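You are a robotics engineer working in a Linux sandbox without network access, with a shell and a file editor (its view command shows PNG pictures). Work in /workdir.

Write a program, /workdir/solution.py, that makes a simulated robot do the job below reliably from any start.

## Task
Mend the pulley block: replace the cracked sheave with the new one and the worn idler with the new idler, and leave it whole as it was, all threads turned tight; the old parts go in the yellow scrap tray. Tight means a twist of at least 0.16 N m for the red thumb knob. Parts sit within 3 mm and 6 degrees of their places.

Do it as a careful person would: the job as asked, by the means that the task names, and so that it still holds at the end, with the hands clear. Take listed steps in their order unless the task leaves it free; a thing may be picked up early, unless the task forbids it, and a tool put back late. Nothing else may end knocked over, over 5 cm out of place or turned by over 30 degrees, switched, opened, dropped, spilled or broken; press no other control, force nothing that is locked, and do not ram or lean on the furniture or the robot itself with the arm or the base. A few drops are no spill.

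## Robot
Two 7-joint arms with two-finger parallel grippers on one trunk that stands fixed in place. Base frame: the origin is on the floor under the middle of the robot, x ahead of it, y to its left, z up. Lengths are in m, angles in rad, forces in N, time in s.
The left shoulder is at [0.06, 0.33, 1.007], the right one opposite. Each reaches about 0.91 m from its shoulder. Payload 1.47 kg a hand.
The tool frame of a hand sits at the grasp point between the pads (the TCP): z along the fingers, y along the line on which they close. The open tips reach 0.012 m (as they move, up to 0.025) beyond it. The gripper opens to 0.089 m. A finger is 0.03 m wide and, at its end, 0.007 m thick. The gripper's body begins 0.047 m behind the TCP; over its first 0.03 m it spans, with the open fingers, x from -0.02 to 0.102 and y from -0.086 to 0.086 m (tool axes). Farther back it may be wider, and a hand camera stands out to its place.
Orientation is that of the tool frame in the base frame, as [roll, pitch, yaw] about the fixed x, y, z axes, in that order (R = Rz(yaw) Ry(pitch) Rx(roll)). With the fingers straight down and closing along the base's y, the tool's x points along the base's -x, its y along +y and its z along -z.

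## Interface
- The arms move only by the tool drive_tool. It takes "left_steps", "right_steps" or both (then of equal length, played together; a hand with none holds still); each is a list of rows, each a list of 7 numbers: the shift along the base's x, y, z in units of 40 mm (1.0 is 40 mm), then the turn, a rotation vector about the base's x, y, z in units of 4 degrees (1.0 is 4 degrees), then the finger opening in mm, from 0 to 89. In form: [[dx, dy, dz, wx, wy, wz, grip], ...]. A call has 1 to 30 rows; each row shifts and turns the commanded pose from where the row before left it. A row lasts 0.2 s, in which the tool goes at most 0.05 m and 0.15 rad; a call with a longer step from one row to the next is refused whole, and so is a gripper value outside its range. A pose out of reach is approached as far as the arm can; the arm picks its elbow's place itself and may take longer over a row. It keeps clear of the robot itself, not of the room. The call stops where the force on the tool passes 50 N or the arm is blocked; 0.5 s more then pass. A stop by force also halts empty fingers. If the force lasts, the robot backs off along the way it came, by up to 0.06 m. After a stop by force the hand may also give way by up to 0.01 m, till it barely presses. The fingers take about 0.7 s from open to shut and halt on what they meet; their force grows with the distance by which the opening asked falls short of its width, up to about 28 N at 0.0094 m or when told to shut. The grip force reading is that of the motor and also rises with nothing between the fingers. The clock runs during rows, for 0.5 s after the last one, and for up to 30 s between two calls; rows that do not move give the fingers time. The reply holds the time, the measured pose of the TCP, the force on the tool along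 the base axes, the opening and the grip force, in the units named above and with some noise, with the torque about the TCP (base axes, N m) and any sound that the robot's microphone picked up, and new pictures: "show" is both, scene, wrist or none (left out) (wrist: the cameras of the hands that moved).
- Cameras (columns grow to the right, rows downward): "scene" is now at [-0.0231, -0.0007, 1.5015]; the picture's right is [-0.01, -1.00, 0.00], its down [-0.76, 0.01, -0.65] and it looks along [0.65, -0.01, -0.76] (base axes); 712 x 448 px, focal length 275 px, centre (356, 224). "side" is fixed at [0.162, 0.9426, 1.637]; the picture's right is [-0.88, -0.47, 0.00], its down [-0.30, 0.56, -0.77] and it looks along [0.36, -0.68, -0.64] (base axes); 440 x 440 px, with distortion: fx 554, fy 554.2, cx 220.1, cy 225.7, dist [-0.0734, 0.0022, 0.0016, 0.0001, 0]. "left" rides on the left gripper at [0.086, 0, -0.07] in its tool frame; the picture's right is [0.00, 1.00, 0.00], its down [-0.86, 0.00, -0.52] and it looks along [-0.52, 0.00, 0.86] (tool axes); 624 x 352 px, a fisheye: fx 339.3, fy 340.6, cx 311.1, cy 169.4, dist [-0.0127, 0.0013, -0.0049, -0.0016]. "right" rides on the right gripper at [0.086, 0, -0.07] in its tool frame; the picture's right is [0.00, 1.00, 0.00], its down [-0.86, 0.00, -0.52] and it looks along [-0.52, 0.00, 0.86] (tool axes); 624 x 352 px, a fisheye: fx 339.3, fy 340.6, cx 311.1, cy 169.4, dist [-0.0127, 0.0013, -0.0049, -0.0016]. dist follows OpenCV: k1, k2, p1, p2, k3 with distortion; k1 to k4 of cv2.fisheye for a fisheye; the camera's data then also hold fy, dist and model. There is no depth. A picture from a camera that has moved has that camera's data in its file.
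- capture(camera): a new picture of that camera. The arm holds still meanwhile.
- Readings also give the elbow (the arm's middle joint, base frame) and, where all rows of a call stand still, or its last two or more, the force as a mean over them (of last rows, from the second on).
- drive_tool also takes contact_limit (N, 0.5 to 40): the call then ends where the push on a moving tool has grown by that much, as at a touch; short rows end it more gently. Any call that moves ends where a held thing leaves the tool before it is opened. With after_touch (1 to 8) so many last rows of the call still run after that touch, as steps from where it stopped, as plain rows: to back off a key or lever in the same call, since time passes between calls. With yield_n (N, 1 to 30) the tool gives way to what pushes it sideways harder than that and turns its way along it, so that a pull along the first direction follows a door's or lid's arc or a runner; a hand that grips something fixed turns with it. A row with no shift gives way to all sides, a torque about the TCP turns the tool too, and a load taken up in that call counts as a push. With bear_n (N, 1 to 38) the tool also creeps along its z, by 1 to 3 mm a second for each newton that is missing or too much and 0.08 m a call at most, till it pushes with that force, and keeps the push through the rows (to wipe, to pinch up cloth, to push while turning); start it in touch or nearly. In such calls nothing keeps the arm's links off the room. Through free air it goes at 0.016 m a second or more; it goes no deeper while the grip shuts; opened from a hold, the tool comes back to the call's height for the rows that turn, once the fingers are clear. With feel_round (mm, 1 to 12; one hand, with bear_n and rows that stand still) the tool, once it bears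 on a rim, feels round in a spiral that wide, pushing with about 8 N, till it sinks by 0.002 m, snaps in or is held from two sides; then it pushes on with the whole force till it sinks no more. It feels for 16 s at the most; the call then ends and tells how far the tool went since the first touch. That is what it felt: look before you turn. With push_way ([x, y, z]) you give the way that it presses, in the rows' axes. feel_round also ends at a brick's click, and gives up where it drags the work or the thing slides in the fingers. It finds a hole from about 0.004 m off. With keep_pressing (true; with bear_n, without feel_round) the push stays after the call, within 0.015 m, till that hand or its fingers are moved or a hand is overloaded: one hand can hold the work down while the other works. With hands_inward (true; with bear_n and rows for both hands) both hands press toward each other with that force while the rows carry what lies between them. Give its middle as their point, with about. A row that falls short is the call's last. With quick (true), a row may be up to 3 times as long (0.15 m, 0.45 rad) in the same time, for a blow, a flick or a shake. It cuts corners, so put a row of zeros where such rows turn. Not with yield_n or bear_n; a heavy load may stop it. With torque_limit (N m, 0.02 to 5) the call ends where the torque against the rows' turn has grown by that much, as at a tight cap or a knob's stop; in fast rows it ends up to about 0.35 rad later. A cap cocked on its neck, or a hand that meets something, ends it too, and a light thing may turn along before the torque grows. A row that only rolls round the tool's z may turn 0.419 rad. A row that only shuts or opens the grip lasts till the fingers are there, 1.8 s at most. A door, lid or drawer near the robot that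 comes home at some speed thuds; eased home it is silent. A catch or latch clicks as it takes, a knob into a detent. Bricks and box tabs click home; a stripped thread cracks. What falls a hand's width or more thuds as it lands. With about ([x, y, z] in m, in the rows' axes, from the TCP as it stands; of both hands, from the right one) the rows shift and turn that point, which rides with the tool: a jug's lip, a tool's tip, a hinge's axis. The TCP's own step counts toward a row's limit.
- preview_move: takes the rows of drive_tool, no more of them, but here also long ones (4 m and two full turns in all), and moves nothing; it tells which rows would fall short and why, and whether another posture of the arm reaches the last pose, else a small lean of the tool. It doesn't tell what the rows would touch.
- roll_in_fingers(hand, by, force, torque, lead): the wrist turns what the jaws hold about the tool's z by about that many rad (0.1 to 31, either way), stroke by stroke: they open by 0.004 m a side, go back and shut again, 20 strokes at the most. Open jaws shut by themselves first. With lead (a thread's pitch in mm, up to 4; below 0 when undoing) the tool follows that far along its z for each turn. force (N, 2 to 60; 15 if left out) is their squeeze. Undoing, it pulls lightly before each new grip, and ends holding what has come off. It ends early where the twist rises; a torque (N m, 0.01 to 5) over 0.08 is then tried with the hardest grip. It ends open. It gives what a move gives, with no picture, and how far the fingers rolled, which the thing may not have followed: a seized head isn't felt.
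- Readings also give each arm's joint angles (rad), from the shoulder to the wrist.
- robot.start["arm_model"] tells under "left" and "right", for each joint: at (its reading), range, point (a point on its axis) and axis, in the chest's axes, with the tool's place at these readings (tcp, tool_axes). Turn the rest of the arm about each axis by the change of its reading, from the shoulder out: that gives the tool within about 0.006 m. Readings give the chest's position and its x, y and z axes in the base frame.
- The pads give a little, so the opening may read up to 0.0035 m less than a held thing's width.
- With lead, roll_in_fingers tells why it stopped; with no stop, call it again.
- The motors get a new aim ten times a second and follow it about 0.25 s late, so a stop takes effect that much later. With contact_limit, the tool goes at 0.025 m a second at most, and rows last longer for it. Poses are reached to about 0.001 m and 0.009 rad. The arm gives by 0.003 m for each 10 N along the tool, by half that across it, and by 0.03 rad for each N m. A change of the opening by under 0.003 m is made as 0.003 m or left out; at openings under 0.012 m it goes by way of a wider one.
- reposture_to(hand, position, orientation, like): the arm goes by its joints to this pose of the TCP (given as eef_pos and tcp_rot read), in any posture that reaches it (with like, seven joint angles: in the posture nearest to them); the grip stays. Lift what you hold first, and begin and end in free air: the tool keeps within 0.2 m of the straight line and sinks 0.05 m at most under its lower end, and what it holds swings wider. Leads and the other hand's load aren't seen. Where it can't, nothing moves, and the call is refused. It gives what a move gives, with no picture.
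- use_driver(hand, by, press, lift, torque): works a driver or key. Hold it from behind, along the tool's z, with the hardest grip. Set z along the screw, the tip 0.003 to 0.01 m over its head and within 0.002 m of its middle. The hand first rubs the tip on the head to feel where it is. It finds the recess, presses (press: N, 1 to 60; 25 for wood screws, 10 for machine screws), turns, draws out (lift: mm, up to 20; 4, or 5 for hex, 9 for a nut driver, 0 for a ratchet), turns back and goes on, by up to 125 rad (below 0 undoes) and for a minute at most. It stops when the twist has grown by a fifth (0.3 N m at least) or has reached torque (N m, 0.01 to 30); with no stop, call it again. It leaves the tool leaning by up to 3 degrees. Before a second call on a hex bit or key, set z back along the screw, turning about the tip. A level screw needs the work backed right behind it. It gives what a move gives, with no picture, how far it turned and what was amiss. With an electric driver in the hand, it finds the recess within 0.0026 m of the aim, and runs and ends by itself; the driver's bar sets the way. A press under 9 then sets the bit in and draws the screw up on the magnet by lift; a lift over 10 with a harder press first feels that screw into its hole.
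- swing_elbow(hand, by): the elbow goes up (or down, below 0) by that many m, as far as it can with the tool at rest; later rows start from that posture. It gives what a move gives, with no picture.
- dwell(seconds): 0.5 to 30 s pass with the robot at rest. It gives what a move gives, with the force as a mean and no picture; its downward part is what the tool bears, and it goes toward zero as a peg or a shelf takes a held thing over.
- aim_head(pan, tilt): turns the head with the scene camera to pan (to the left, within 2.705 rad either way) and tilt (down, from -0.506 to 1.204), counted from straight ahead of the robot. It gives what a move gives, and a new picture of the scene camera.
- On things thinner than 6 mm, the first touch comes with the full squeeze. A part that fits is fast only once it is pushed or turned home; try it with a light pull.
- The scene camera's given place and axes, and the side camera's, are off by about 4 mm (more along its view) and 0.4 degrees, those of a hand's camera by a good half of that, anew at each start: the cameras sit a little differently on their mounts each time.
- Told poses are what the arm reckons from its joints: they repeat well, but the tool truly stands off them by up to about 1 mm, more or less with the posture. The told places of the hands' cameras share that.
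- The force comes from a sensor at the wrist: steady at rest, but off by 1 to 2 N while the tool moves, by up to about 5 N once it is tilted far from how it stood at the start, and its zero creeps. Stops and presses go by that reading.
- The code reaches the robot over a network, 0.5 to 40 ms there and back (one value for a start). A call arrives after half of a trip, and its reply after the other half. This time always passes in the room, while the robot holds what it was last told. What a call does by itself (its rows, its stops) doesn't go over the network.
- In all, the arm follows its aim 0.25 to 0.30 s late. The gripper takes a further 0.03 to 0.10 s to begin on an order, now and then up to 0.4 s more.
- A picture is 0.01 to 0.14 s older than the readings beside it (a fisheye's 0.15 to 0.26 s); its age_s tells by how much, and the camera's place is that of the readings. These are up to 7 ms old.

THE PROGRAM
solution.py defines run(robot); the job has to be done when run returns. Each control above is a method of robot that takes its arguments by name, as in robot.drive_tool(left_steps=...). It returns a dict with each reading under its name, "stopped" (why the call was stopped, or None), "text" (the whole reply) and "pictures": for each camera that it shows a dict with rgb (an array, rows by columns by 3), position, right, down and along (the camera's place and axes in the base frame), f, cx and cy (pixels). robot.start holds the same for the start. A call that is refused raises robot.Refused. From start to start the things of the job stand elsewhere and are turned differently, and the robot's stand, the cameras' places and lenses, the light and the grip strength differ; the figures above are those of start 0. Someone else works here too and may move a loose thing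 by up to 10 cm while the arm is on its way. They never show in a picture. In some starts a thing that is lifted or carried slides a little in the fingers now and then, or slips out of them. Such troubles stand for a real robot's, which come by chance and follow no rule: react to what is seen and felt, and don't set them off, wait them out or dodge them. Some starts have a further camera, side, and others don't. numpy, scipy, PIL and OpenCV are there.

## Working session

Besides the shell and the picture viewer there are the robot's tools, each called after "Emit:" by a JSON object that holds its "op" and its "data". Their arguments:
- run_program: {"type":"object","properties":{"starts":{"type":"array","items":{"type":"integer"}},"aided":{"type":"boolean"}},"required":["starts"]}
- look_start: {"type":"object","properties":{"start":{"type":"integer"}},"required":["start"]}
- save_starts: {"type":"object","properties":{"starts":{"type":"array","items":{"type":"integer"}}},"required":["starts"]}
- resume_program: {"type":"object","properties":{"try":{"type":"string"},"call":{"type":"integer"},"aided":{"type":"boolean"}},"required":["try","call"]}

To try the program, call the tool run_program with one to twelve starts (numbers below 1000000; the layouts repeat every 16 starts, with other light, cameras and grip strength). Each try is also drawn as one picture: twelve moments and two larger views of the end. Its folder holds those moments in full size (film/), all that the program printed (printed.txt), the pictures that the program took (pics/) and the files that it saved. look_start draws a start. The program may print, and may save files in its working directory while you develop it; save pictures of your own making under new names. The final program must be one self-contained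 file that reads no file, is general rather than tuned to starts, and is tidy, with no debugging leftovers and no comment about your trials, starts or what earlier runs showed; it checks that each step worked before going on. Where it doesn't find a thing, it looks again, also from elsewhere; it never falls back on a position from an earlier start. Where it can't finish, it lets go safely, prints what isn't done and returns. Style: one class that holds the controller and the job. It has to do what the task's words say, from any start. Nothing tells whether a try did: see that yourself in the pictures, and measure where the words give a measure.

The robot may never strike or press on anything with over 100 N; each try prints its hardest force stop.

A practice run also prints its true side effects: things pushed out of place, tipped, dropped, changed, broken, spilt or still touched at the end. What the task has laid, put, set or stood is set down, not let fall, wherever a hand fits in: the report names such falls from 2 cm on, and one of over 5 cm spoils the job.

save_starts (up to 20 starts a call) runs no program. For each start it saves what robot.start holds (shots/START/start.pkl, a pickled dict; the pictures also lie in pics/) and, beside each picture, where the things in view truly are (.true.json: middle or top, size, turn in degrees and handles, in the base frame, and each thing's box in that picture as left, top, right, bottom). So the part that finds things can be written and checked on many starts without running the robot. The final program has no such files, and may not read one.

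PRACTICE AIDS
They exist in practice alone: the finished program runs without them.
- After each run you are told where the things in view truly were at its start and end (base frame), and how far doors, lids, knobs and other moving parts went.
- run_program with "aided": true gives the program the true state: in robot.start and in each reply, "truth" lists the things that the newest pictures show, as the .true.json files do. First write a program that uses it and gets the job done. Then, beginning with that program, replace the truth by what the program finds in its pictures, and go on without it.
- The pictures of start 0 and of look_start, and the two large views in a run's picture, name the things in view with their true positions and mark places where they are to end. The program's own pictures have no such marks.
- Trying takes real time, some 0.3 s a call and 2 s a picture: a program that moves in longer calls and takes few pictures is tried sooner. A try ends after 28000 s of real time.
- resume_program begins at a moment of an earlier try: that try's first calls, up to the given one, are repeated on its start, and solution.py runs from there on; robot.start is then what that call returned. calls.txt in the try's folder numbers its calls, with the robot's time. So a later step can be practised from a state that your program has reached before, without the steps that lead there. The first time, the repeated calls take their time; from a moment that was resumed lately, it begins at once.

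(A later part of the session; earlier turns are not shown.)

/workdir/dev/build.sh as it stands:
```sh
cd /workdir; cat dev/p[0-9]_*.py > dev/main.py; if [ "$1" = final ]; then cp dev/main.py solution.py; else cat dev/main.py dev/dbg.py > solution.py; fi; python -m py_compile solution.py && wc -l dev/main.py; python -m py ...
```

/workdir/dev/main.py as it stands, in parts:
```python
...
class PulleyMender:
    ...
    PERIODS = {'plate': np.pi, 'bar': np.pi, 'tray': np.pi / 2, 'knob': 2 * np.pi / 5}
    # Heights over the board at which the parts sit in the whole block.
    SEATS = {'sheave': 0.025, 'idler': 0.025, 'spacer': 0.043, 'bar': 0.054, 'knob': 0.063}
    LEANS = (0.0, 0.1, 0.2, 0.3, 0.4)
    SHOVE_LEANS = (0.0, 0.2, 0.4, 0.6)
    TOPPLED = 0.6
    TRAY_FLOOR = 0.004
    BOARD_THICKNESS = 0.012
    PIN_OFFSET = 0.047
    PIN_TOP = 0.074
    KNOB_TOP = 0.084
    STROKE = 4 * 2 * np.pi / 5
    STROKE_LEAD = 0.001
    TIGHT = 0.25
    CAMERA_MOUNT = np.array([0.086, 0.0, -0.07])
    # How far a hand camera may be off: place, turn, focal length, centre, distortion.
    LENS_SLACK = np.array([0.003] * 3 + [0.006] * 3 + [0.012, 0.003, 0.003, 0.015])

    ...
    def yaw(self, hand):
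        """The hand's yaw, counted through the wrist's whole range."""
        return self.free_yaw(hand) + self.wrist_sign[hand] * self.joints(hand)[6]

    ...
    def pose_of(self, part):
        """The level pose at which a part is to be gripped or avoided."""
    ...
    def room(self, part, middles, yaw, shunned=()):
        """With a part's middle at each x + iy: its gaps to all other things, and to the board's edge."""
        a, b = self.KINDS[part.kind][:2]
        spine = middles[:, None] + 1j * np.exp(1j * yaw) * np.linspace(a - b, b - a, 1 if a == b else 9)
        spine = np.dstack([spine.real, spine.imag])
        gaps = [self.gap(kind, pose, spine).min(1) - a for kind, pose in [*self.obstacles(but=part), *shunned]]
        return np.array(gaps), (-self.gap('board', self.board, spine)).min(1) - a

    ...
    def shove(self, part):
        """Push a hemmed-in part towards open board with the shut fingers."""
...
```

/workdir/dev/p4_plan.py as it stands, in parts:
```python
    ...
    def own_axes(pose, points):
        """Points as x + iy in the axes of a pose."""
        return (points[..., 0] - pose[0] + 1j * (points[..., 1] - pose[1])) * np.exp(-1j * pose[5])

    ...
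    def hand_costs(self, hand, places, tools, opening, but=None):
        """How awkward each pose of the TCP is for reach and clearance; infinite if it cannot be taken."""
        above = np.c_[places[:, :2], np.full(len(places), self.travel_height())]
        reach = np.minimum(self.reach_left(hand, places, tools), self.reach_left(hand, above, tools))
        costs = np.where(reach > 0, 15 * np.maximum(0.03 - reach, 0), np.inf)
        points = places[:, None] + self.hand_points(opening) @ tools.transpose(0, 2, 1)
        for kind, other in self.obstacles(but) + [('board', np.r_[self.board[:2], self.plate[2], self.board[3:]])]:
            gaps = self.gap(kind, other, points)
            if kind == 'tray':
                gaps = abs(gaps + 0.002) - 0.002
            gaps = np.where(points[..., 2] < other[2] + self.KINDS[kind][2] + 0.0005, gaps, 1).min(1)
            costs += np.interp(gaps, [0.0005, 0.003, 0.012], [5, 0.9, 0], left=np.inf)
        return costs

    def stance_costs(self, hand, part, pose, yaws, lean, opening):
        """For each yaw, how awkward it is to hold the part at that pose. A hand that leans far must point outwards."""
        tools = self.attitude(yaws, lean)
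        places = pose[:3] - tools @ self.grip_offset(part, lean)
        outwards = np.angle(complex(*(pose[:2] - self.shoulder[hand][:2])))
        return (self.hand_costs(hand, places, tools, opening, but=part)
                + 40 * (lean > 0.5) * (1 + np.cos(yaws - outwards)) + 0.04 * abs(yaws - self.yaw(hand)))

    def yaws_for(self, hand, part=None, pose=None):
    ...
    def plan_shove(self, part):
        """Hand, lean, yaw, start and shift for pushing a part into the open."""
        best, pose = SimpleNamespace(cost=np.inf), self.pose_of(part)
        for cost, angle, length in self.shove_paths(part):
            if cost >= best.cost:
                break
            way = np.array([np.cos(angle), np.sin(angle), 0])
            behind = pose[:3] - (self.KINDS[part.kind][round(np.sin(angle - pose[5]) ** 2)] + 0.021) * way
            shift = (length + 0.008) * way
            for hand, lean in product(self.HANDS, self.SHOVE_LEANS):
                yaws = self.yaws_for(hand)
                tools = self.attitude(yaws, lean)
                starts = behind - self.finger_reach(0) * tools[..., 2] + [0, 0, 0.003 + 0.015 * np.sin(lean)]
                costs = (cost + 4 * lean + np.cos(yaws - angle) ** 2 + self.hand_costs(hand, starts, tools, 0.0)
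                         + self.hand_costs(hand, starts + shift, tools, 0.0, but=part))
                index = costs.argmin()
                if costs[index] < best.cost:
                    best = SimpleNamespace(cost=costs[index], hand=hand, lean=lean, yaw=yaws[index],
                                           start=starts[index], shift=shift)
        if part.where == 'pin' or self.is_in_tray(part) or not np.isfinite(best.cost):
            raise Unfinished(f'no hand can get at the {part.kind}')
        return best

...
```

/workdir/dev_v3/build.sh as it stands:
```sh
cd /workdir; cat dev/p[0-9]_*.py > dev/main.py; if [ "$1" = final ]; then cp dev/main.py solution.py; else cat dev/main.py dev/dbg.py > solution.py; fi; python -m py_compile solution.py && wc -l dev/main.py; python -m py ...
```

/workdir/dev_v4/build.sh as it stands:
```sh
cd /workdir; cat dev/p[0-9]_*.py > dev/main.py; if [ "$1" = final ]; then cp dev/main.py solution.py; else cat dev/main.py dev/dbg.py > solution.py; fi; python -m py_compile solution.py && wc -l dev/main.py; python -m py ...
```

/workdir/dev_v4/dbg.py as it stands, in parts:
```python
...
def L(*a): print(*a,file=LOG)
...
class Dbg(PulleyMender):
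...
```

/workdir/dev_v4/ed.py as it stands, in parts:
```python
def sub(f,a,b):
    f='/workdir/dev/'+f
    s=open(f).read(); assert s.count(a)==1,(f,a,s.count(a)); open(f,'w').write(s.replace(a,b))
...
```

View /workdir/pics/m2.png

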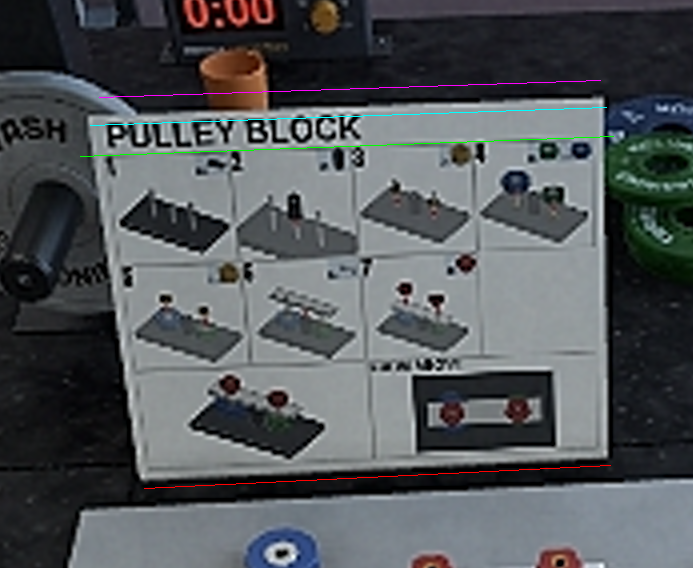

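```bash
cd /workdir/dev; python3 - <<'E'
from ed import *
sub('p4_plan.py',"""            costs += np.interp(gaps, [0.0005, 0.003, 0.012], [5, 0.9, 0], left=np.inf)
        return costs
""","""            costs += np.interp(gaps, [0.0005, 0.003, 0.012], [5, 0.9, 0], left=np.inf)
        beyond = self.own_axes(self.board, points).real - self.KINDS['board'][0]
        leaflet = self.LEAFLET_GAP + self.LEAFLET_SLOPE * (points[..., 2] - self.plate[2])
        return costs + 200 * np.maximum(beyond - leaflet, 0).max(1)

    def pointing_costs(self, hand, pose, yaws, lean):
        \"\"\"A hand that leans far must point away from its shoulder.\"\"\"
        outwards = np.angle(complex(*(pose[:2] - self.shoulder[hand][:2])))
        return 40 * (lean > 0.5) * (1 + np.cos(yaws - outwards))
""")
sub('p4_plan.py','''to hold the part at that pose. A hand that leans far must point outwards."""''','''to hold the part at that pose."""''')
sub('p4_plan.py',"""        outwards = np.angle(complex(*(pose[:2] - self.shoulder[hand][:2])))
        return (self.hand_costs(hand, places, tools, opening, but=part)
                + 40 * (lean > 0.5) * (1 + np.cos(yaws - outwards)) + 0.04 * abs(yaws - self.yaw(hand)))
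""","""        return (self.hand_costs(hand, places, tools, opening, but=part) + self.pointing_costs(hand, pose, yaws, lean)
                + 0.04 * abs(yaws - self.yaw(hand)))
""")
sub('p4_plan.py',"""                costs = (cost + 4 * lean + np.cos(yaws - angle) ** 2 + self.hand_costs(hand, starts, tools, 0.0)
""","""                costs = (cost + 4 * lean + np.cos(yaws - angle) ** 2 + self.pointing_costs(hand, pose, yaws, lean)
                         + self.hand_costs(hand, starts, tools, 0.0)
""")
sub('p0_head.py',"    PIN_OFFSET = 0.047\n","    # The leaflet stands behind the board's far edge and leans back.\n    LEAFLET_GAP = 0.02\n    LEAFLET_SLOPE = 0.55\n    PIN_OFFSET = 0.047\n")
E
cd /workdir; cat dev/p[0-9]_*.py > dev/main.py; time OMP_NUM_THREADS=1 timeout 570 python3 dev/t30.py /tmp/mv3.pkl; sh dev/run.sh t9.py 0 1 2 3 4 5 6 7 8 9 10 11 12 13 14 15
```

```text
('bar', 'ok', 0) 984
('bar', 'ok', 1) 244
('bar', 'ok', 2) 7
('bar', 'ok', 3) 4
('bar', 'ok', 4) 1
('knob', 'ok', 0) 640
('new idler', 'ok', 0) 320
('new sheave', 'ok', 0) 320
('spacer', 'ok', 0) 631
('spacer', 'ok', 1) 9
0 [632.  70.] kno l g41 m73 | kno l g40 m48 | bar l g25 m38 T0 | spa l g40 m40 | spa l g31 m65 | old sheave l0.2 c1.9 2s
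1 [527.  70.] kno l g43 m48 | kno l g40 m58 | bar l g42 m38 T-0 | spa l g41 m65 | spa l g31 m100 2s
2 [613. -23.] kno l g39 m98 | kno r g40 m33 | bar r g40 m33 T0 | spa l g43 m85 | spa r g31 m65 3s
3 [671. -79.] kno r0.1 g41 m38 | kno r g13 m8 | bar r g38 m48 T0 | spa r g25 m10 | spa r g25 m10 | new sheave l0.1 c2.0 | new idler l0.3 c2.4 3s
4 [615. -72.] kno l g33 m103 | kno r g39 m33 | bar r g41 m38 T-0 | spa l g40 m40 | spa r g32 m35 | new idler l0.1 c1.4 2s
5 [627. -29.] kno l g41 m73 | kno r g24 m98 | bar r g37 m38 T0 | spa l g41 m35 | spa r g32 m35 2s
6 [664. 117.] kno l g43 m58 | kno l g27 m53 | bar l g41 m68 T-0 | spa l g33 m10 | spa l g26 m10 | old sheave l0.1 c1.4 | old idler r0.2 c2.1 2s
7 [675. 113.] kno l g43 m43 | kno l g14 m48 | bar l g35 m38 T90 | spa l g38 m20 | spa l g41 m30 | old sheave l0.2 c2.0 | old idler r0.2 c2.2 2s
8 [663. -27.] kno l g43 m83 | kno r g39 m13 | bar r0.1 g23 m18 T-90 | spa l g41 m60 | spa r g32 m35 | new idler l0.2 c1.6 | bar r0.1 c2.2 4s
9 [622.  34.] kno l g40 m68 | kno r g42 m68 | bar l g43 m38 T90 | spa l g40 m55 | spa r g43 m80 2s
10 [618. -28.] kno l g44 m93 | kno r g43 m53 | bar r g38 m43 T-0 | spa r g39 m35 | spa r g31 m35 2s
11 [663.  62.] kno l g43 m63 | kno l g14 m33 | bar l g19 m38 T90 | spa l g40 m50 | spa l g25 m10 | old sheave r0.2 c2.3 3s
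12 [573. -17.] kno l g40 m53 | kno r g39 m38 | bar r g37 m43 T-0 | spa r g41 m35 | spa r g31 m35 2s
13 [569. -29.] kno l g43 m83 | kno r g41 m68 | bar r g42 m38 T0 | spa r g41 m35 | spa r g44 m85 2s
14 [563. 124.] kno l g41 m48 | kno l g41 m38 | bar l g41 m38 T0 | spa l g41 m75 | spa l g38 m75 2s
15 [514. -20.] kno l g43 m93 | kno r g43 m53 | bar r g42 m38 T0 | spa r g39 m35 | spa r g43 m45 2s
real	1m38.918s
user	3m7.296s
sys	0m0.475s
```

```bash
cd /workdir; cat > dev/push.py <<'E'


# ---------------- practice only: push the parked bar outwards, to exercise the recovery
import os
START=int(os.getcwd().split('start')[-1]) if os.getcwd().split('start')[-1].isdigit() else 999
RNG=np.random.default_rng(START)
_transfer=Dbg.transfer
def push_out(s,bar):
    pose=s.pose_of(bar); ang=max(pose[5]+np.arange(4)*np.pi/2,key=np.cos)
    Ls=[l for l in np.arange(0.02,0.11,0.005) if s.room(bar,np.array([complex(*pose[:2])+l*np.exp(1j*ang)]),pose[5])[1][0]>0.002] or [0.012]
    l=Ls[RNG.integers(len(Ls)//2,len(Ls))]
    s.shove_paths=lambda p:[(0,ang,x) for x in np.arange(l,0.01,-0.01)][:1]+[(50+k,ang,x) for k,x in enumerate(np.arange(l,0.01,-0.01))]
    L('  PUSHOUT',l)
    try: s.shove(bar)
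    except Unfinished: pass
    del s.shove_paths
def transfer(s,part,goal):
    if START>=100 and part.kind=='bar' and goal=='pin': push_out(s,part)
    _transfer(s,part,goal)
    if START>=100 and part.kind=='bar' and goal=='board': push_out(s,part); _transfer(s,part,goal)
Dbg.transfer=transfer
E
sh dev/build.sh; cat dev/main.py dev/dbg.py dev/push.py > solution.py; python3 -m py_compile solution.py
```

```text
1622 dev/main.py
```

Emit:
{"op": "run_program", "data": {"starts": [84,86,112,114,115,116,117,118,119,120,122,125], "aided": true}}

```text
start 84: the program ran to its end; ended at 815 s after 555 calls; force stops 0; side effects: none; picture: runs/032_start84/film.png
truly, at the start (base frame, m): new sheave middle [0.549, 0.074, 0.781], turned -45.0 degrees; new idler middle [0.526, 0.218, 0.781], turned -156.0 degrees; cable keeper middle [0.62, -0.08, 0.806], turned -90.0 degrees; cover bar middle [0.62, -0.08, 0.83], turned -90.0 degrees; red thumb knob middle [0.62, -0.033, 0.845], turned -90.0 degrees; red thumb knob middle [0.62, -0.127, 0.845], turned -90.0 degrees; cracked sheave middle [0.62, -0.033, 0.806], turned -90.0 degrees; worn idler middle [0.62, -0.127, 0.806], turned -90.0 degrees; scrap top [0.61, -0.34, 0.776], turned -90.0 degrees; yellow scrap tray middle [0.61, -0.34, 0.784], turned -90.0 degrees; pulley bracket middle [0.62, -0.08, 0.809], turned -90.0 degrees; pulley board middle [0.65, -0.08, 0.766], turned -90.0 degrees
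truly, at the end (base frame, m): new sheave middle [0.62, -0.033, 0.806], turned -46.0 degrees; new idler middle [0.62, -0.127, 0.806], turned 74.0 degrees; cable keeper middle [0.62, -0.08, 0.806], turned -90.0 degrees; cover bar middle [0.62, -0.08, 0.83], turned -90.0 degrees; red thumb knob middle [0.62, -0.033, 0.845], turned -147.0 degrees; red thumb knob middle [0.62, -0.127, 0.845], turned -25.0 degrees; cracked sheave middle [0.608, -0.31, 0.785], turned -70.0 degrees; worn idler middle [0.611, -0.371, 0.785], turned -90.0 degrees; scrap top [0.61, -0.34, 0.776], turned -90.0 degrees; yellow scrap tray middle [0.61, -0.34, 0.784], turned -90.0 degrees
A knob is tight at 0.28 N m.
A knob is tight at 0.28 N m.
The pulley block is mended.

start 86: the program ran to its end; ended at 875 s after 621 calls; force stops 0; side effects: none; picture: runs/032_start86/film.png
truly, at the start (base frame, m): new sheave middle [0.628, 0.481, 0.778], turned 136.0 degrees; new idler middle [0.641, 0.297, 0.781], turned 124.0 degrees; cable keeper middle [0.67, 0.12, 0.806], turned -90.0 degrees; cover bar middle [0.67, 0.12, 0.83], turned -90.0 degrees; red thumb knob middle [0.67, 0.167, 0.845], turned -90.0 degrees; red thumb knob middle [0.67, 0.073, 0.845], turned -90.0 degrees; cracked sheave middle [0.67, 0.167, 0.806], turned -90.0 degrees; worn idler middle [0.67, 0.073, 0.806], turned -90.0 degrees; scrap top [0.66, -0.14, 0.776], turned -90.0 degrees; pulley bracket middle [0.67, 0.12, 0.809], turned -90.0 degrees; yellow scrap tray middle [0.66, -0.14, 0.784], turned -90.0 degrees; pulley board middle [0.7, 0.12, 0.766], turned -90.0 degrees
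truly, at the end (base frame, m): new sheave middle [0.669, 0.167, 0.806], turned -5.0 degrees; new idler middle [0.667, 0.073, 0.806], turned -16.0 degrees; cable keeper middle [0.668, 0.12, 0.806], turned -91.0 degrees; cover bar middle [0.668, 0.121, 0.83], turned -91.0 degrees; red thumb knob middle [0.669, 0.167, 0.845], turned -114.0 degrees; red thumb knob middle [0.667, 0.073, 0.845], turned -144.0 degrees; cracked sheave middle [0.628, -0.141, 0.785], turned -52.0 degrees; worn idler middle [0.689, -0.14, 0.785], turned -141.0 degrees; scrap top [0.66, -0.14, 0.776], turned -90.0 degrees
truly, parts that move: check scale tare button slides from 0 (shut) to 2 (open) mm: -0 at the start, -0 to -0 on the way, -0 at the end
A knob is tight at 0.27 N m.
A knob is tight at 0.27 N m.
The pulley block is mended.

start 112: the program ran to its end; ended at 851 s after 566 calls; force stops 0; side effects: none; picture: runs/032_start112/film.png
truly, at the start (base frame, m): new sheave middle [0.63, 0.38, 0.781], turned -170.0 degrees; brass spacer middle [0.62, 0.023, 0.791], turned -90.0 degrees; brass spacer middle [0.62, 0.023, 0.82], turned -90.0 degrees; new idler middle [0.683, 0.277, 0.781], turned 21.0 degrees; cable keeper middle [0.62, 0.07, 0.806], turned -90.0 degrees; cover bar middle [0.62, 0.07, 0.83], turned -90.0 degrees; red thumb knob middle [0.62, 0.117, 0.845], turned -90.0 degrees; red thumb knob middle [0.62, 0.023, 0.845], turned -90.0 degrees; cracked sheave middle [0.62, 0.117, 0.806], turned -90.0 degrees; worn idler middle [0.62, 0.023, 0.806], turned -90.0 degrees; scrap top [0.61, -0.19, 0.776], turned -90.0 degrees; yellow scrap tray middle [0.61, -0.19, 0.784], turned -90.0 degrees; pulley bracket middle [0.62, 0.07, 0.809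], turned -90.0 degrees; pulley board middle [0.65, 0.07, 0.766], turned -90.0 degrees
truly, at the end (base frame, m): new sheave middle [0.619, 0.117, 0.806], turned -40.0 degrees; brass spacer middle [0.618, 0.023, 0.791], turned -91.0 degrees; brass spacer middle [0.618, 0.023, 0.82], turned -112.0 degrees; new idler middle [0.618, 0.023, 0.806], turned -118.0 degrees; cable keeper middle [0.619, 0.07, 0.806], turned -90.0 degrees; cover bar middle [0.62, 0.069, 0.83], turned -91.0 degrees; red thumb knob middle [0.619, 0.117, 0.845], turned -37.0 degrees; red thumb knob middle [0.618, 0.023, 0.845], turned -147.0 degrees; cracked sheave middle [0.609, -0.16, 0.785], turned -70.0 degrees; worn idler middle [0.609, -0.221, 0.785], turned -90.0 degrees; scrap top [0.61, -0.19, 0.776], turned -90.0 degrees
truly, parts that move: check scale tare button slides from 0 (shut) to 2 (open) mm: -0 at the start, -0 to -0 on the way, -0 at the end
A knob is tight at 0.26 N m.
A knob is tight at 0.27 N m.
The pulley block is mended.

start 114: the program ran to its end; ended at 862 s after 567 calls; force stops 0; side effects: none; picture: runs/032_start114/film.png
truly, at the start (base frame, m): new sheave middle [0.545, 0.147, 0.781], turned 99.0 degrees; new idler middle [0.564, 0.289, 0.781], turned -132.0 degrees; cable keeper middle [0.62, -0.03, 0.806], turned -90.0 degrees; cover bar middle [0.62, -0.03, 0.83], turned -90.0 degrees; red thumb knob middle [0.62, 0.017, 0.845], turned -90.0 degrees; red thumb knob middle [0.62, -0.077, 0.845], turned -90.0 degrees; cracked sheave middle [0.62, 0.017, 0.806], turned -90.0 degrees; worn idler middle [0.62, -0.077, 0.806], turned -90.0 degrees; scrap top [0.61, -0.29, 0.776], turned -90.0 degrees; pulley bracket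 middle [0.62, -0.03, 0.809], turned -90.0 degrees; pulley board middle [0.65, -0.03, 0.766], turned -90.0 degrees; yellow scrap tray middle [0.61, -0.29, 0.784], turned -90.0 degrees
truly, at the end (base frame, m): new sheave middle [0.62, 0.017, 0.806], turned 89.0 degrees; new idler middle [0.62, -0.077, 0.806], turned 41.0 degrees; cable keeper middle [0.62, -0.03, 0.806], turned -90.0 degrees; cover bar middle [0.62, -0.029, 0.83], turned -90.0 degrees; red thumb knob middle [0.62, 0.017, 0.845], turned 141.0 degrees; red thumb knob middle [0.62, -0.077, 0.845], turned -95.0 degrees; cracked sheave middle [0.611, -0.26, 0.785], turned -70.0 degrees; worn idler middle [0.61, -0.32, 0.785], turned -87.0 degrees; scrap top [0.61, -0.29, 0.776], turned -90.0 degrees
truly, parts that move: check scale tare button slides from 0 (shut) to 2 (open) mm: -0 at the start, -0 to -0 on the way, -0 at the end
The old idler has slipped out of the fingers.
A knob is tight at 0.27 N m.
A knob is tight at 0.27 N m.
The pulley block is mended.

start 115: the program ran to its end; ended at 840 s after 549 calls; force stops 0; side effects: none; picture: runs/032_start115/film.png
truly, at the start (base frame, m): brass spacer middle [0.67, -0.033, 0.82], turned -90.0 degrees; new sheave middle [0.721, 0.175, 0.781], turned 103.0 degrees; brass spacer middle [0.67, -0.127, 0.82], turned -90.0 degrees; new idler middle [0.722, 0.067, 0.781], turned 113.0 degrees; cable keeper middle [0.67, -0.08, 0.806], turned -90.0 degrees; cover bar middle [0.67, -0.08, 0.83], turned -90.0 degrees; red thumb knob middle [0.67, -0.033, 0.845], turned -90.0 degrees; red thumb knob middle [0.67, -0.127, 0.845], turned -90.0 degrees; cracked sheave middle [0.67, -0.033, 0.806], turned -90.0 degrees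; worn idler middle [0.67, -0.127, 0.806], turned -90.0 degrees; scrap top [0.66, -0.34, 0.776], turned -90.0 degrees; yellow scrap tray middle [0.66, -0.34, 0.784], turned -90.0 degrees; pulley bracket middle [0.67, -0.08, 0.809], turned -90.0 degrees; pulley board middle [0.7, -0.08, 0.766], turned -90.0 degrees
truly, at the end (base frame, m): brass spacer middle [0.67, -0.034, 0.82], turned -47.0 degrees; new sheave middle [0.67, -0.033, 0.806], turned -7.0 degrees; brass spacer middle [0.67, -0.127, 0.791], turned -90.0 degrees; brass spacer middle [0.67, -0.128, 0.82], turned 89.0 degrees; new idler middle [0.67, -0.127, 0.806], turned 124.0 degrees; cable keeper middle [0.67, -0.08, 0.806], turned -90.0 degrees; cover bar middle [0.67, -0.08, 0.83], turned -89.0 degrees; red thumb knob middle [0.67, -0.033, 0.845], turned 123.0 degrees; red thumb knob middle [0.67, -0.127, 0.845], turned 51.0 degrees; cracked sheave middle [0.66, -0.31, 0.785], turned -70.0 degrees; worn idler middle [0.661, -0.371, 0.785], turned -90.0 degrees; scrap top [0.66, -0.34, 0.776], turned -90.0 degrees
truly, parts that move: check scale tare button slides from 0 (shut) to 2 (open) mm: -0 at the start, -0 to -0 on the way, -0 at the end
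A knob is tight at 0.26 N m.
A knob is tight at 0.27 N m.
The pulley block is mended.

start 116: the program ran to its end; ended at 884 s after 586 calls; force stops 0; side effects: none; picture: runs/032_start116/film.png
truly, at the start (base frame, m): new sheave middle [0.549, 0.074, 0.781], turned -45.0 degrees; new idler middle [0.526, 0.218, 0.781], turned -156.0 degrees; cable keeper middle [0.62, -0.08, 0.806], turned -90.0 degrees; cover bar middle [0.62, -0.08, 0.83], turned -90.0 degrees; red thumb knob middle [0.62, -0.033, 0.845], turned -90.0 degrees; red thumb knob middle [0.62, -0.127, 0.845], turned -90.0 degrees; cracked sheave middle [0.62, -0.033, 0.806], turned -90.0 degrees; worn idler middle [0.62, -0.127, 0.806], turned -90.0 degrees; scrap top [0.61, -0.34, 0.776], turned -90.0 degrees; yellow scrap tray middle [0.61, -0.34, 0.784], turned -90.0 degrees; pulley bracket middle [0.62, -0.08, 0.809], turned -90.0 degrees
truly, at the end (base frame, m): new sheave middle [0.62, -0.033, 0.806], turned -46.0 degrees; new idler middle [0.62, -0.127, 0.806], turned 74.0 degrees; cable keeper middle [0.62, -0.08, 0.806], turned -90.0 degrees; cover bar middle [0.621, -0.079, 0.83], turned -90.0 degrees; red thumb knob middle [0.62, -0.033, 0.845], turned 32.0 degrees; red thumb knob middle [0.62, -0.127, 0.845], turned 44.0 degrees; cracked sheave middle [0.607, -0.309, 0.785], turned -70.0 degrees; worn idler middle [0.611, -0.372, 0.785], turned -90.0 degrees; scrap top [0.61, -0.34, 0.776], turned -90.0 degrees; yellow scrap tray middle [0.61, -0.34, 0.784], turned -90.0 degrees
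truly, parts that move: check scale tare button slides from 0 (shut) to 2 (open) mm: -0 at the start, -0 to -0 on the way, -0 at the end
A knob is tight at 0.26 N m.
A knob is tight at 0.30 N m.
The pulley block is mended.

start 117: the program ran to its end; ended at 864 s after 567 calls; force stops 0; side effects: none; picture: runs/032_start117/film.png
truly, at the start (base frame, m): brass spacer middle [0.62, 0.017, 0.82], turned -90.0 degrees; new sheave middle [0.622, 0.129, 0.781], turned -143.0 degrees; brass spacer middle [0.62, -0.077, 0.791], turned -90.0 degrees; brass spacer middle [0.62, -0.077, 0.82], turned -90.0 degrees; new idler middle [0.561, 0.26, 0.781], turned -108.0 degrees; cable keeper middle [0.62, -0.03, 0.806], turned -90.0 degrees; cover bar middle [0.62, -0.03, 0.83], turned -90.0 degrees; red thumb knob middle [0.62, 0.017, 0.845], turned -90.0 degrees; red thumb knob middle [0.62, -0.077, 0.845], turned -90.0 degrees; cracked sheave middle [0.62, 0.017, 0.806], turned -90.0 degrees; worn idler middle [0.62, -0.077, 0.806], turned -90.0 degrees; scrap top [0.61, -0.29, 0.776], turned -90.0 degrees; yellow scrap tray middle [0.61, -0.29, 0.784], turned -90.0 degrees; pulley bracket middle [0.62, -0.03, 0.809], turned -90.0 degrees; pulley board middle [0.65, -0.03, 0.766], turned -90.0 degrees
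truly, at the end (base frame, m): brass spacer middle [0.619, 0.017, 0.82], turned 23.0 degrees; new sheave middle [0.619, 0.017, 0.806], turned 83.0 degrees; brass spacer middle [0.62, -0.077, 0.791], turned -90.0 degrees; brass spacer middle [0.619, -0.077, 0.82], turned 131.0 degrees; new idler middle [0.619, -0.077, 0.806], turned 112.0 degrees; cable keeper middle [0.619, -0.03, 0.806], turned -90.0 degrees; cover bar middle [0.62, -0.03, 0.83], turned -90.0 degrees; red thumb knob middle [0.619, 0.017, 0.845], turned 140.0 degrees; red thumb knob middle [0.619, -0.077, 0.845], turned -118.0 degrees; cracked sheave middle [0.607, -0.259, 0.785], turned -70.0 degrees; worn idler middle [0.608, -0.321, 0.785], turned -90.0 degrees; scrap top [0.61, -0.29, 0.776], turned -90.0 degrees
The bar has slipped out of the fingers.
A knob is tight at 0.28 N m.
A knob is tight at 0.26 N m.
The pulley block is mended.

start 118: the program ran to its end; ended at 916 s after 591 calls; force stops 0; side effects: none; picture: runs/032_start118/film.png
truly, at the start (base frame, m): new sheave middle [0.628, 0.481, 0.778], turned 136.0 degrees; new idler middle [0.641, 0.297, 0.781], turned 124.0 degrees; cable keeper middle [0.67, 0.12, 0.806], turned -90.0 degrees; cover bar middle [0.67, 0.12, 0.83], turned -90.0 degrees; red thumb knob middle [0.67, 0.167, 0.845], turned -90.0 degrees; red thumb knob middle [0.67, 0.073, 0.845], turned -90.0 degrees; cracked sheave middle [0.67, 0.167, 0.806], turned -90.0 degrees; worn idler middle [0.67, 0.073, 0.806], turned -90.0 degrees; scrap top [0.66, -0.14, 0.776], turned -90.0 degrees; yellow scrap tray middle [0.66, -0.14, 0.784], turned -90.0 degrees; pulley bracket middle [0.67, 0.12, 0.809], turned -90.0 degrees; pulley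 board middle [0.7, 0.12, 0.766], turned -90.0 degrees
truly, at the end (base frame, m): new sheave middle [0.67, 0.168, 0.806], turned 105.0 degrees; brass spacer middle [0.669, 0.073, 0.791], turned -90.0 degrees; brass spacer middle [0.669, 0.073, 0.82], turned 131.0 degrees; new idler middle [0.669, 0.073, 0.806], turned -56.0 degrees; cable keeper middle [0.669, 0.12, 0.806], turned -95.0 degrees; cover bar middle [0.669, 0.119, 0.83], turned -90.0 degrees; red thumb knob middle [0.67, 0.167, 0.845], turned -111.0 degrees; red thumb knob middle [0.669, 0.073, 0.845], turned -79.0 degrees; cracked sheave middle [0.628, -0.141, 0.785], turned -50.0 degrees; worn idler middle [0.689, -0.14, 0.785], turned -140.0 degrees; scrap top [0.66, -0.14, 0.776], turned -90.0 degrees
truly, parts that move: check scale tare button slides from 0 (shut) to 2 (open) mm: -0 at the start, -0 to -0 on the way, -0 at the end
A knob is tight at 0.26 N m.
A knob is tight at 0.28 N m.
The pulley block is mended.

start 119: the program ran to its end; ended at 911 s after 612 calls; force stops 0; side effects: none; picture: runs/032_start119/film.png
truly, at the start (base frame, m): new sheave middle [0.609, 0.351, 0.781], turned -168.0 degrees; new idler middle [0.744, 0.37, 0.781], turned 27.0 degrees; cable keeper middle [0.67, 0.12, 0.806], turned -90.0 degrees; cover bar middle [0.67, 0.12, 0.83], turned -90.0 degrees; red thumb knob middle [0.67, 0.167, 0.845], turned -90.0 degrees; red thumb knob middle [0.67, 0.073, 0.845], turned -90.0 degrees; cracked sheave middle [0.67, 0.167, 0.806], turned -90.0 degrees; worn idler middle [0.67, 0.073, 0.806], turned -90.0 degrees; scrap top [0.66, -0.14, 0.776], turned -90.0 degrees; pulley bracket middle [0.67, 0.12, 0.809], turned -90.0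 degrees; pulley board middle [0.7, 0.12, 0.766], turned -90.0 degrees; pulley block leaflet middle [0.965, 0.227, 0.893], turned -89.0 degrees; yellow scrap tray middle [0.66, -0.14, 0.784], turned -90.0 degrees
truly, at the end (base frame, m): new sheave middle [0.67, 0.167, 0.806], turned -68.0 degrees; new idler middle [0.669, 0.073, 0.806], turned -123.0 degrees; cable keeper middle [0.669, 0.12, 0.806], turned -90.0 degrees; cover bar middle [0.67, 0.121, 0.83], turned 89.0 degrees; red thumb knob middle [0.67, 0.167, 0.845], turned 70.0 degrees; red thumb knob middle [0.669, 0.073, 0.845], turned -110.0 degrees; cracked sheave middle [0.626, -0.138, 0.785], turned -51.0 degrees; worn idler middle [0.688, -0.14, 0.785], turned -140.0 degrees; scrap top [0.66, -0.14, 0.776], turned -90.0 degrees
truly, parts that move: check scale tare button slides from 0 (shut) to 2 (open) mm: -0 at the start, -0 to -0 on the way, -0 at the end
The bar has slipped out of the fingers.
A knob is tight at 0.26 N m.
A knob is tight at 0.26 N m.
The pulley block is mended.

start 120: the program ran to its end; ended at 898 s after 618 calls; force stops 0; side effects: none; picture: runs/032_start120/film.png
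truly, at the start (base frame, m): new sheave middle [0.681, 0.156, 0.781], turned -174.0 degrees; new idler middle [0.573, 0.204, 0.781], turned -40.0 degrees; cable keeper middle [0.67, -0.03, 0.806], turned -90.0 degrees; cover bar middle [0.67, -0.03, 0.83], turned -90.0 degrees; red thumb knob middle [0.67, 0.017, 0.845], turned -90.0 degrees; red thumb knob middle [0.67, -0.077, 0.845], turned -90.0 degrees; cracked sheave middle [0.67, 0.017, 0.806], turned -90.0 degrees; worn idler middle [0.67, -0.077, 0.806], turned -90.0 degrees; scrap top [0.66, -0.29, 0.776], turned -90.0 degrees; yellow scrap tray middle [0.66, -0.29, 0.784], turned -90.0 degrees; pulley bracket middle [0.67, -0.03, 0.809], turned -90.0 degrees; pulley board middle [0.7, -0.03, 0.766], turned -90.0 degrees
truly, at the end (base frame, m): new sheave middle [0.67, 0.017, 0.806], turned 176.0 degrees; new idler middle [0.67, -0.077, 0.806], turned 150.0 degrees; cable keeper middle [0.67, -0.03, 0.806], turned -90.0 degrees; cover bar middle [0.67, -0.03, 0.83], turned -90.0 degrees; red thumb knob middle [0.67, 0.017, 0.845], turned 103.0 degrees; red thumb knob middle [0.67, -0.077, 0.845], turned 47.0 degrees; cracked sheave middle [0.658, -0.26, 0.785], turned -70.0 degrees; worn idler middle [0.661, -0.321, 0.785], turned -90.0 degrees; scrap top [0.66, -0.29, 0.776], turned -90.0 degrees
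truly, parts that move: check scale tare button slides from 0 (shut) to 2 (open) mm: -0 at the start, -0 to -0 on the way, -0 at the end
A knob is tight at 0.31 N m.
A knob is tight at 0.28 N m.
The pulley block is mended.

start 122: the program ran to its end; ended at 859 s after 555 calls; force stops 0; side effects: none; picture: runs/032_start122/film.png
truly, at the start (base frame, m): new sheave middle [0.556, 0.311, 0.781], turned -11.0 degrees; new idler middle [0.661, 0.246, 0.781], turned -134.0 degrees; cable keeper middle [0.62, -0.03, 0.806], turned -90.0 degrees; cover bar middle [0.62, -0.03, 0.83], turned -90.0 degrees; red thumb knob middle [0.62, 0.017, 0.845], turned -90.0 degrees; red thumb knob middle [0.62, -0.077, 0.845], turned -90.0 degrees; cracked sheave middle [0.62, 0.017, 0.806], turned -90.0 degrees; worn idler middle [0.62, -0.077, 0.806], turned -90.0 degrees; scrap top [0.61, -0.29, 0.776], turned -90.0 degrees; pulley bracket middle [0.62, -0.03, 0.809], turned -90.0 degrees; pulley board middle [0.65, -0.03, 0.766], turned -90.0 degrees; yellow scrap tray middle [0.61, -0.29, 0.784], turned -90.0 degrees
truly, at the end (base frame, m): new sheave middle [0.619, 0.017, 0.806], turned -31.0 degrees; new idler middle [0.619, -0.077, 0.806], turned 46.0 degrees; cable keeper middle [0.619, -0.03, 0.806], turned -90.0 degrees; cover bar middle [0.619, -0.029, 0.83], turned -91.0 degrees; red thumb knob middle [0.619, 0.017, 0.845], turned 140.0 degrees; red thumb knob middle [0.619, -0.077, 0.845], turned -95.0 degrees; cracked sheave middle [0.61, -0.259, 0.785], turned -70.0 degrees; worn idler middle [0.61, -0.321, 0.785], turned -90.0 degrees; scrap top [0.61, -0.29, 0.776], turned -90.0 degrees
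truly, parts that move: check scale tare button slides from 0 (shut) to 2 (open) mm: -0 at the start, -0 to -0 on the way, -0 at the end
A knob is tight at 0.30 N m.
A knob is tight at 0.26 N m.
The pulley block is mended.

start 125: the program ran to its end; ended at 839 s after 572 calls; force stops 0; side effects: none; picture: runs/032_start125/film.png
truly, at the start (base frame, m): new sheave middle [0.658, 0.141, 0.781], turned 14.0 degrees; new idler middle [0.577, 0.248, 0.781], turned 87.0 degrees; cable keeper middle [0.57, -0.03, 0.806], turned -90.0 degrees; cover bar middle [0.57, -0.03, 0.83], turned -90.0 degrees; red thumb knob middle [0.57, 0.017, 0.845], turned -90.0 degrees; red thumb knob middle [0.57, -0.077, 0.845], turned -90.0 degrees; cracked sheave middle [0.57, 0.017, 0.806], turned -90.0 degrees; worn idler middle [0.57, -0.077, 0.806], turned -90.0 degrees; scrap top [0.56, -0.29, 0.776], turned -90.0 degrees; yellow scrap tray middle [0.56, -0.29, 0.784], turned -90.0 degrees; pulley bracket middle [0.57, -0.03, 0.809], turned -90.0 degrees; pulley board middle [0.6, -0.03, 0.766], turned -90.0 degrees
truly, at the end (base frame, m): new sheave middle [0.57, 0.017, 0.806], turned -19.0 degrees; new idler middle [0.57, -0.077, 0.806], turned -93.0 degrees; cable keeper middle [0.571, -0.03, 0.806], turned -90.0 degrees; cover bar middle [0.571, -0.03, 0.83], turned -90.0 degrees; red thumb knob middle [0.571, 0.017, 0.845], turned 107.0 degrees; red thumb knob middle [0.57, -0.077, 0.845], turned 118.0 degrees; cracked sheave middle [0.558, -0.259, 0.785], turned -70.0 degrees; worn idler middle [0.56, -0.32, 0.785], turned -89.0 degrees; scrap top [0.56, -0.29, 0.776], turned -90.0 degrees; yellow scrap tray middle [0.56, -0.29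, 0.784], turned -90.0 degrees
The old sheave has slipped out of the fingers.
A knob is tight at 0.26 N m.
A knob is tight at 0.27 N m.
The pulley block is mended.
```

```bash
cd /workdir; sh dev/build.sh final; cmp solution.py dev/main.py && echo clean; rm -rf dev_v7; mkdir dev_v7; cp dev/p[0-9]_*.py dev_v7/; for d in runs/032_start*; do echo "--- $d"; grep -E 'PUSHOUT|plan_shove|examine bar|!!|plan_pick None' $d/log.txt | sed -E "s/np.float64//g; s/'(cost|yaw)': \(([-0-9]+\.[0-9])[0-9]*\)/\1 \2/g; s/'start.*//; s/rpy.*ERR/ERR/; s/tyaw.*//; s/ +/ /g; s/PUSHOUT ([0-9.]{5}).*/PUSHOUT \1/" | cut -c1-80 | tr '\n' ';' ; echo; done
```

```text
1622 dev/main.py
clean
--- runs/032_start112
 PUSHOUT 0.035; > plan_shove {cost 5.7, 'hand': 'left', 'lean': 0.2, yaw 1.3, ; > examine bar at [754.9 145.6 772. ] ERR [-0.1 -0.4 0. ] ; > plan_pick None; > plan_shove {cost 4.2, 'hand': 'left', 'lean': 0.4, yaw 2.9, ; > examine bar at [738.6 148.3 772. ] ERR [-0.4 -0.7 0. ] ; PUSHOUT 0.035; > plan_shove {cost 6.0, 'hand': 'left', 'lean': 0.2, yaw 1.3, ; > examine bar at [754.8 145.5 772. ] ERR [-0.2 -0.5 0. ] ; > plan_pick None; > plan_shove {cost 4.2, 'hand': 'left', 'lean': 0.4, yaw 2.9, ; > examine bar at [737.4 148.4 772. ] ERR [-0.6 -0.6 0. ] ;
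--- runs/032_start114
 PUSHOUT 0.030; > plan_shove {cost 0.3, 'hand': 'right', 'lean': 0.0, yaw -4.7, ; > examine bar at [ 759.9 -191.2 772.2] ERR [-0.1 -0.2 0.2] ; !! lift_off Slipped(); !! pick Slipped(); PUSHOUT 0.035; > plan_shove {cost 0.4, 'hand': 'right', 'lean': 0.0, yaw -4.5, ; > examine bar at [ 765.6 -188.3 772.2] ERR [ 0.6 -0.3 0.2] ; > plan_pick None; > plan_shove {cost 3.8, 'hand': 'right', 'lean': 0.4, yaw -3.1, ; > examine bar at [ 727.7 -194.4 772.2] ERR [-0.3 -0.4 0.2] ;
--- runs/032_start115
 PUSHOUT 0.065; > plan_shove {'cost': (2.3106036144195115e-05), 'hand': 'right', 'lean': 0.0, y; > examine bar at [ 739.5 -222.2 771.7] ERR [-0.5 -1.2 -0.3] ; PUSHOUT 0.012; > plan_shove {'cost': (1.1483064319385389e-05), 'hand': 'right', 'lean': 0.0, y; > examine bar at [ 745.3 -223.3 771.7] ERR [-0.7 -1.3 -0.3] ;
--- runs/032_start116
 PUSHOUT 0.030; > plan_shove {cost 1.4, 'hand': 'right', 'lean': 0.0, yaw -4.7, ; > examine bar at [ 752.5 -170.8 772.2] ERR [-0.5 0.2 0.2] ; PUSHOUT 0.030; > plan_shove {cost 1.9, 'hand': 'right', 'lean': 0.2, yaw -1.3, ; > examine bar at [ 751.6 -167.7 772.2] ERR [-0.4 0.3 0.2] ; > plan_pick None; > plan_shove {cost 3.5, 'hand': 'right', 'lean': 0.4, yaw -1.9, ; > examine bar at [ 731.3 -170. 772.2] ERR [ 0.3 -0. 0.2] ;
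--- runs/032_start117
 PUSHOUT 0.030; > plan_shove {cost 0.2, 'hand': 'right', 'lean': 0.0, yaw -4.7, ; > examine bar at [ 754.9 -176.9 773. ] ERR [-0.1 -0.9 1. ] ; !! lift_off Slipped(); !! pick Slipped(); > examine bar at [ 754.8 -178.5 773. ] ERR [-0.2 -1.5 1. ] ; PUSHOUT 0.012; > plan_shove {cost 0.4, 'hand': 'right', 'lean': 0.0, yaw -4.7, ; > examine bar at [ 759.4 -178. 773. ] ERR [-0.6 -1. 1. ] ;
--- runs/032_start118
 PUSHOUT 0.060; > plan_shove {cost 1.2, 'hand': 'left', 'lean': 0.2, yaw 4.3, ; > examine bar at [770. 336.1 772. ] ERR [-0. 0.1 0. ] ; PUSHOUT 0.075; > plan_shove {cost 1.4, 'hand': 'left', 'lean': 0.2, yaw 4.1, ; > examine bar at [779.2 350.2 772. ] ERR [0.2 0.2 0. ] ;
--- runs/032_start119
 !! carry Slipped(); !! park Slipped(); > examine bar at [701.1 226.4 785.4] ERR [ 0.1 -0.6 8.4] ; > examine bar at [724.7 280.2 772. ] ERR [-0.3 0.2 0. ] ; PUSHOUT 0.025; > plan_shove {'cost': (2.4843108057018576e-05), 'hand': 'left', 'lean': 0.0, ya; > examine bar at [742.3 279.6 772. ] ERR [ 0.3 -0.4 0. ] ; PUSHOUT 0.030; > plan_shove {'cost': (3.640384032613192e-06), 'hand': 'left', 'lean': 0.0, yaw; > examine bar at [746.5 280.2 772. ] ERR [-0.5 0.2 0. ] ;
--- runs/032_start120
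 PUSHOUT 0.02; > plan_shove {'cost': (2.361943797937169e-05), 'hand': 'right', 'lean': 0.0, ya; > examine bar at [ 745.8 -168.6 771. ] ERR [-0.2 -0.6 -1. ] ; PUSHOUT 0.02; > plan_shove {'cost': (5.662298577794634e-06), 'hand': 'right', 'lean': 0.0, ya; > examine bar at [ 746.2 -168. 771. ] ERR [ 0.2 0. -1. ] ;
--- runs/032_start122
 PUSHOUT 0.035; > plan_shove {cost 0.3, 'hand': 'right', 'lean': 0.0, yaw -4.7, ; > examine bar at [ 760. -181.4 772.2] ERR [-0. -0.4 0.2] ; PUSHOUT 0.035; > plan_shove {cost 0.3, 'hand': 'right', 'lean': 0.0, yaw -4.7, ; > examine bar at [ 760.2 -172. 772.2] ERR [-0.8 -1. 0.2] ;
--- runs/032_start125
 PUSHOUT 0.030; > plan_shove {cost 0.9, 'hand': 'right', 'lean': 0.0, yaw -1.7, ; > examine bar at [709.1 -41.7 772.1] ERR [ 0.1 -0.7 0.1] ; !! lift_off Slipped(); !! pick Slipped(); PUSHOUT 0.035; > plan_shove {cost 1.0, 'hand': 'right', 'lean': 0.0, yaw -1.7, ; > examine bar at [713.6 -42.4 772.1] ERR [-0.4 -0.4 0.1] ;
--- runs/032_start84

--- runs/032_start86
```

```bash
cd /workdir && cmp solution.py dev/main.py && echo same && wc -l solution.py && python3 -c "import ast;ast.parse(open('solution.py').read());print('ok')" && grep -n "truth\|open(\|imwrite\|debug" solution.py | head; ls
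```

```text
same
1622 solution.py
ok
__pycache__
dev
dev_v1
dev_v2
dev_v3
dev_v4
dev_v5
dev_v6
dev_v7
final_031.py
pics
runs
shots
solution.py
start0
```

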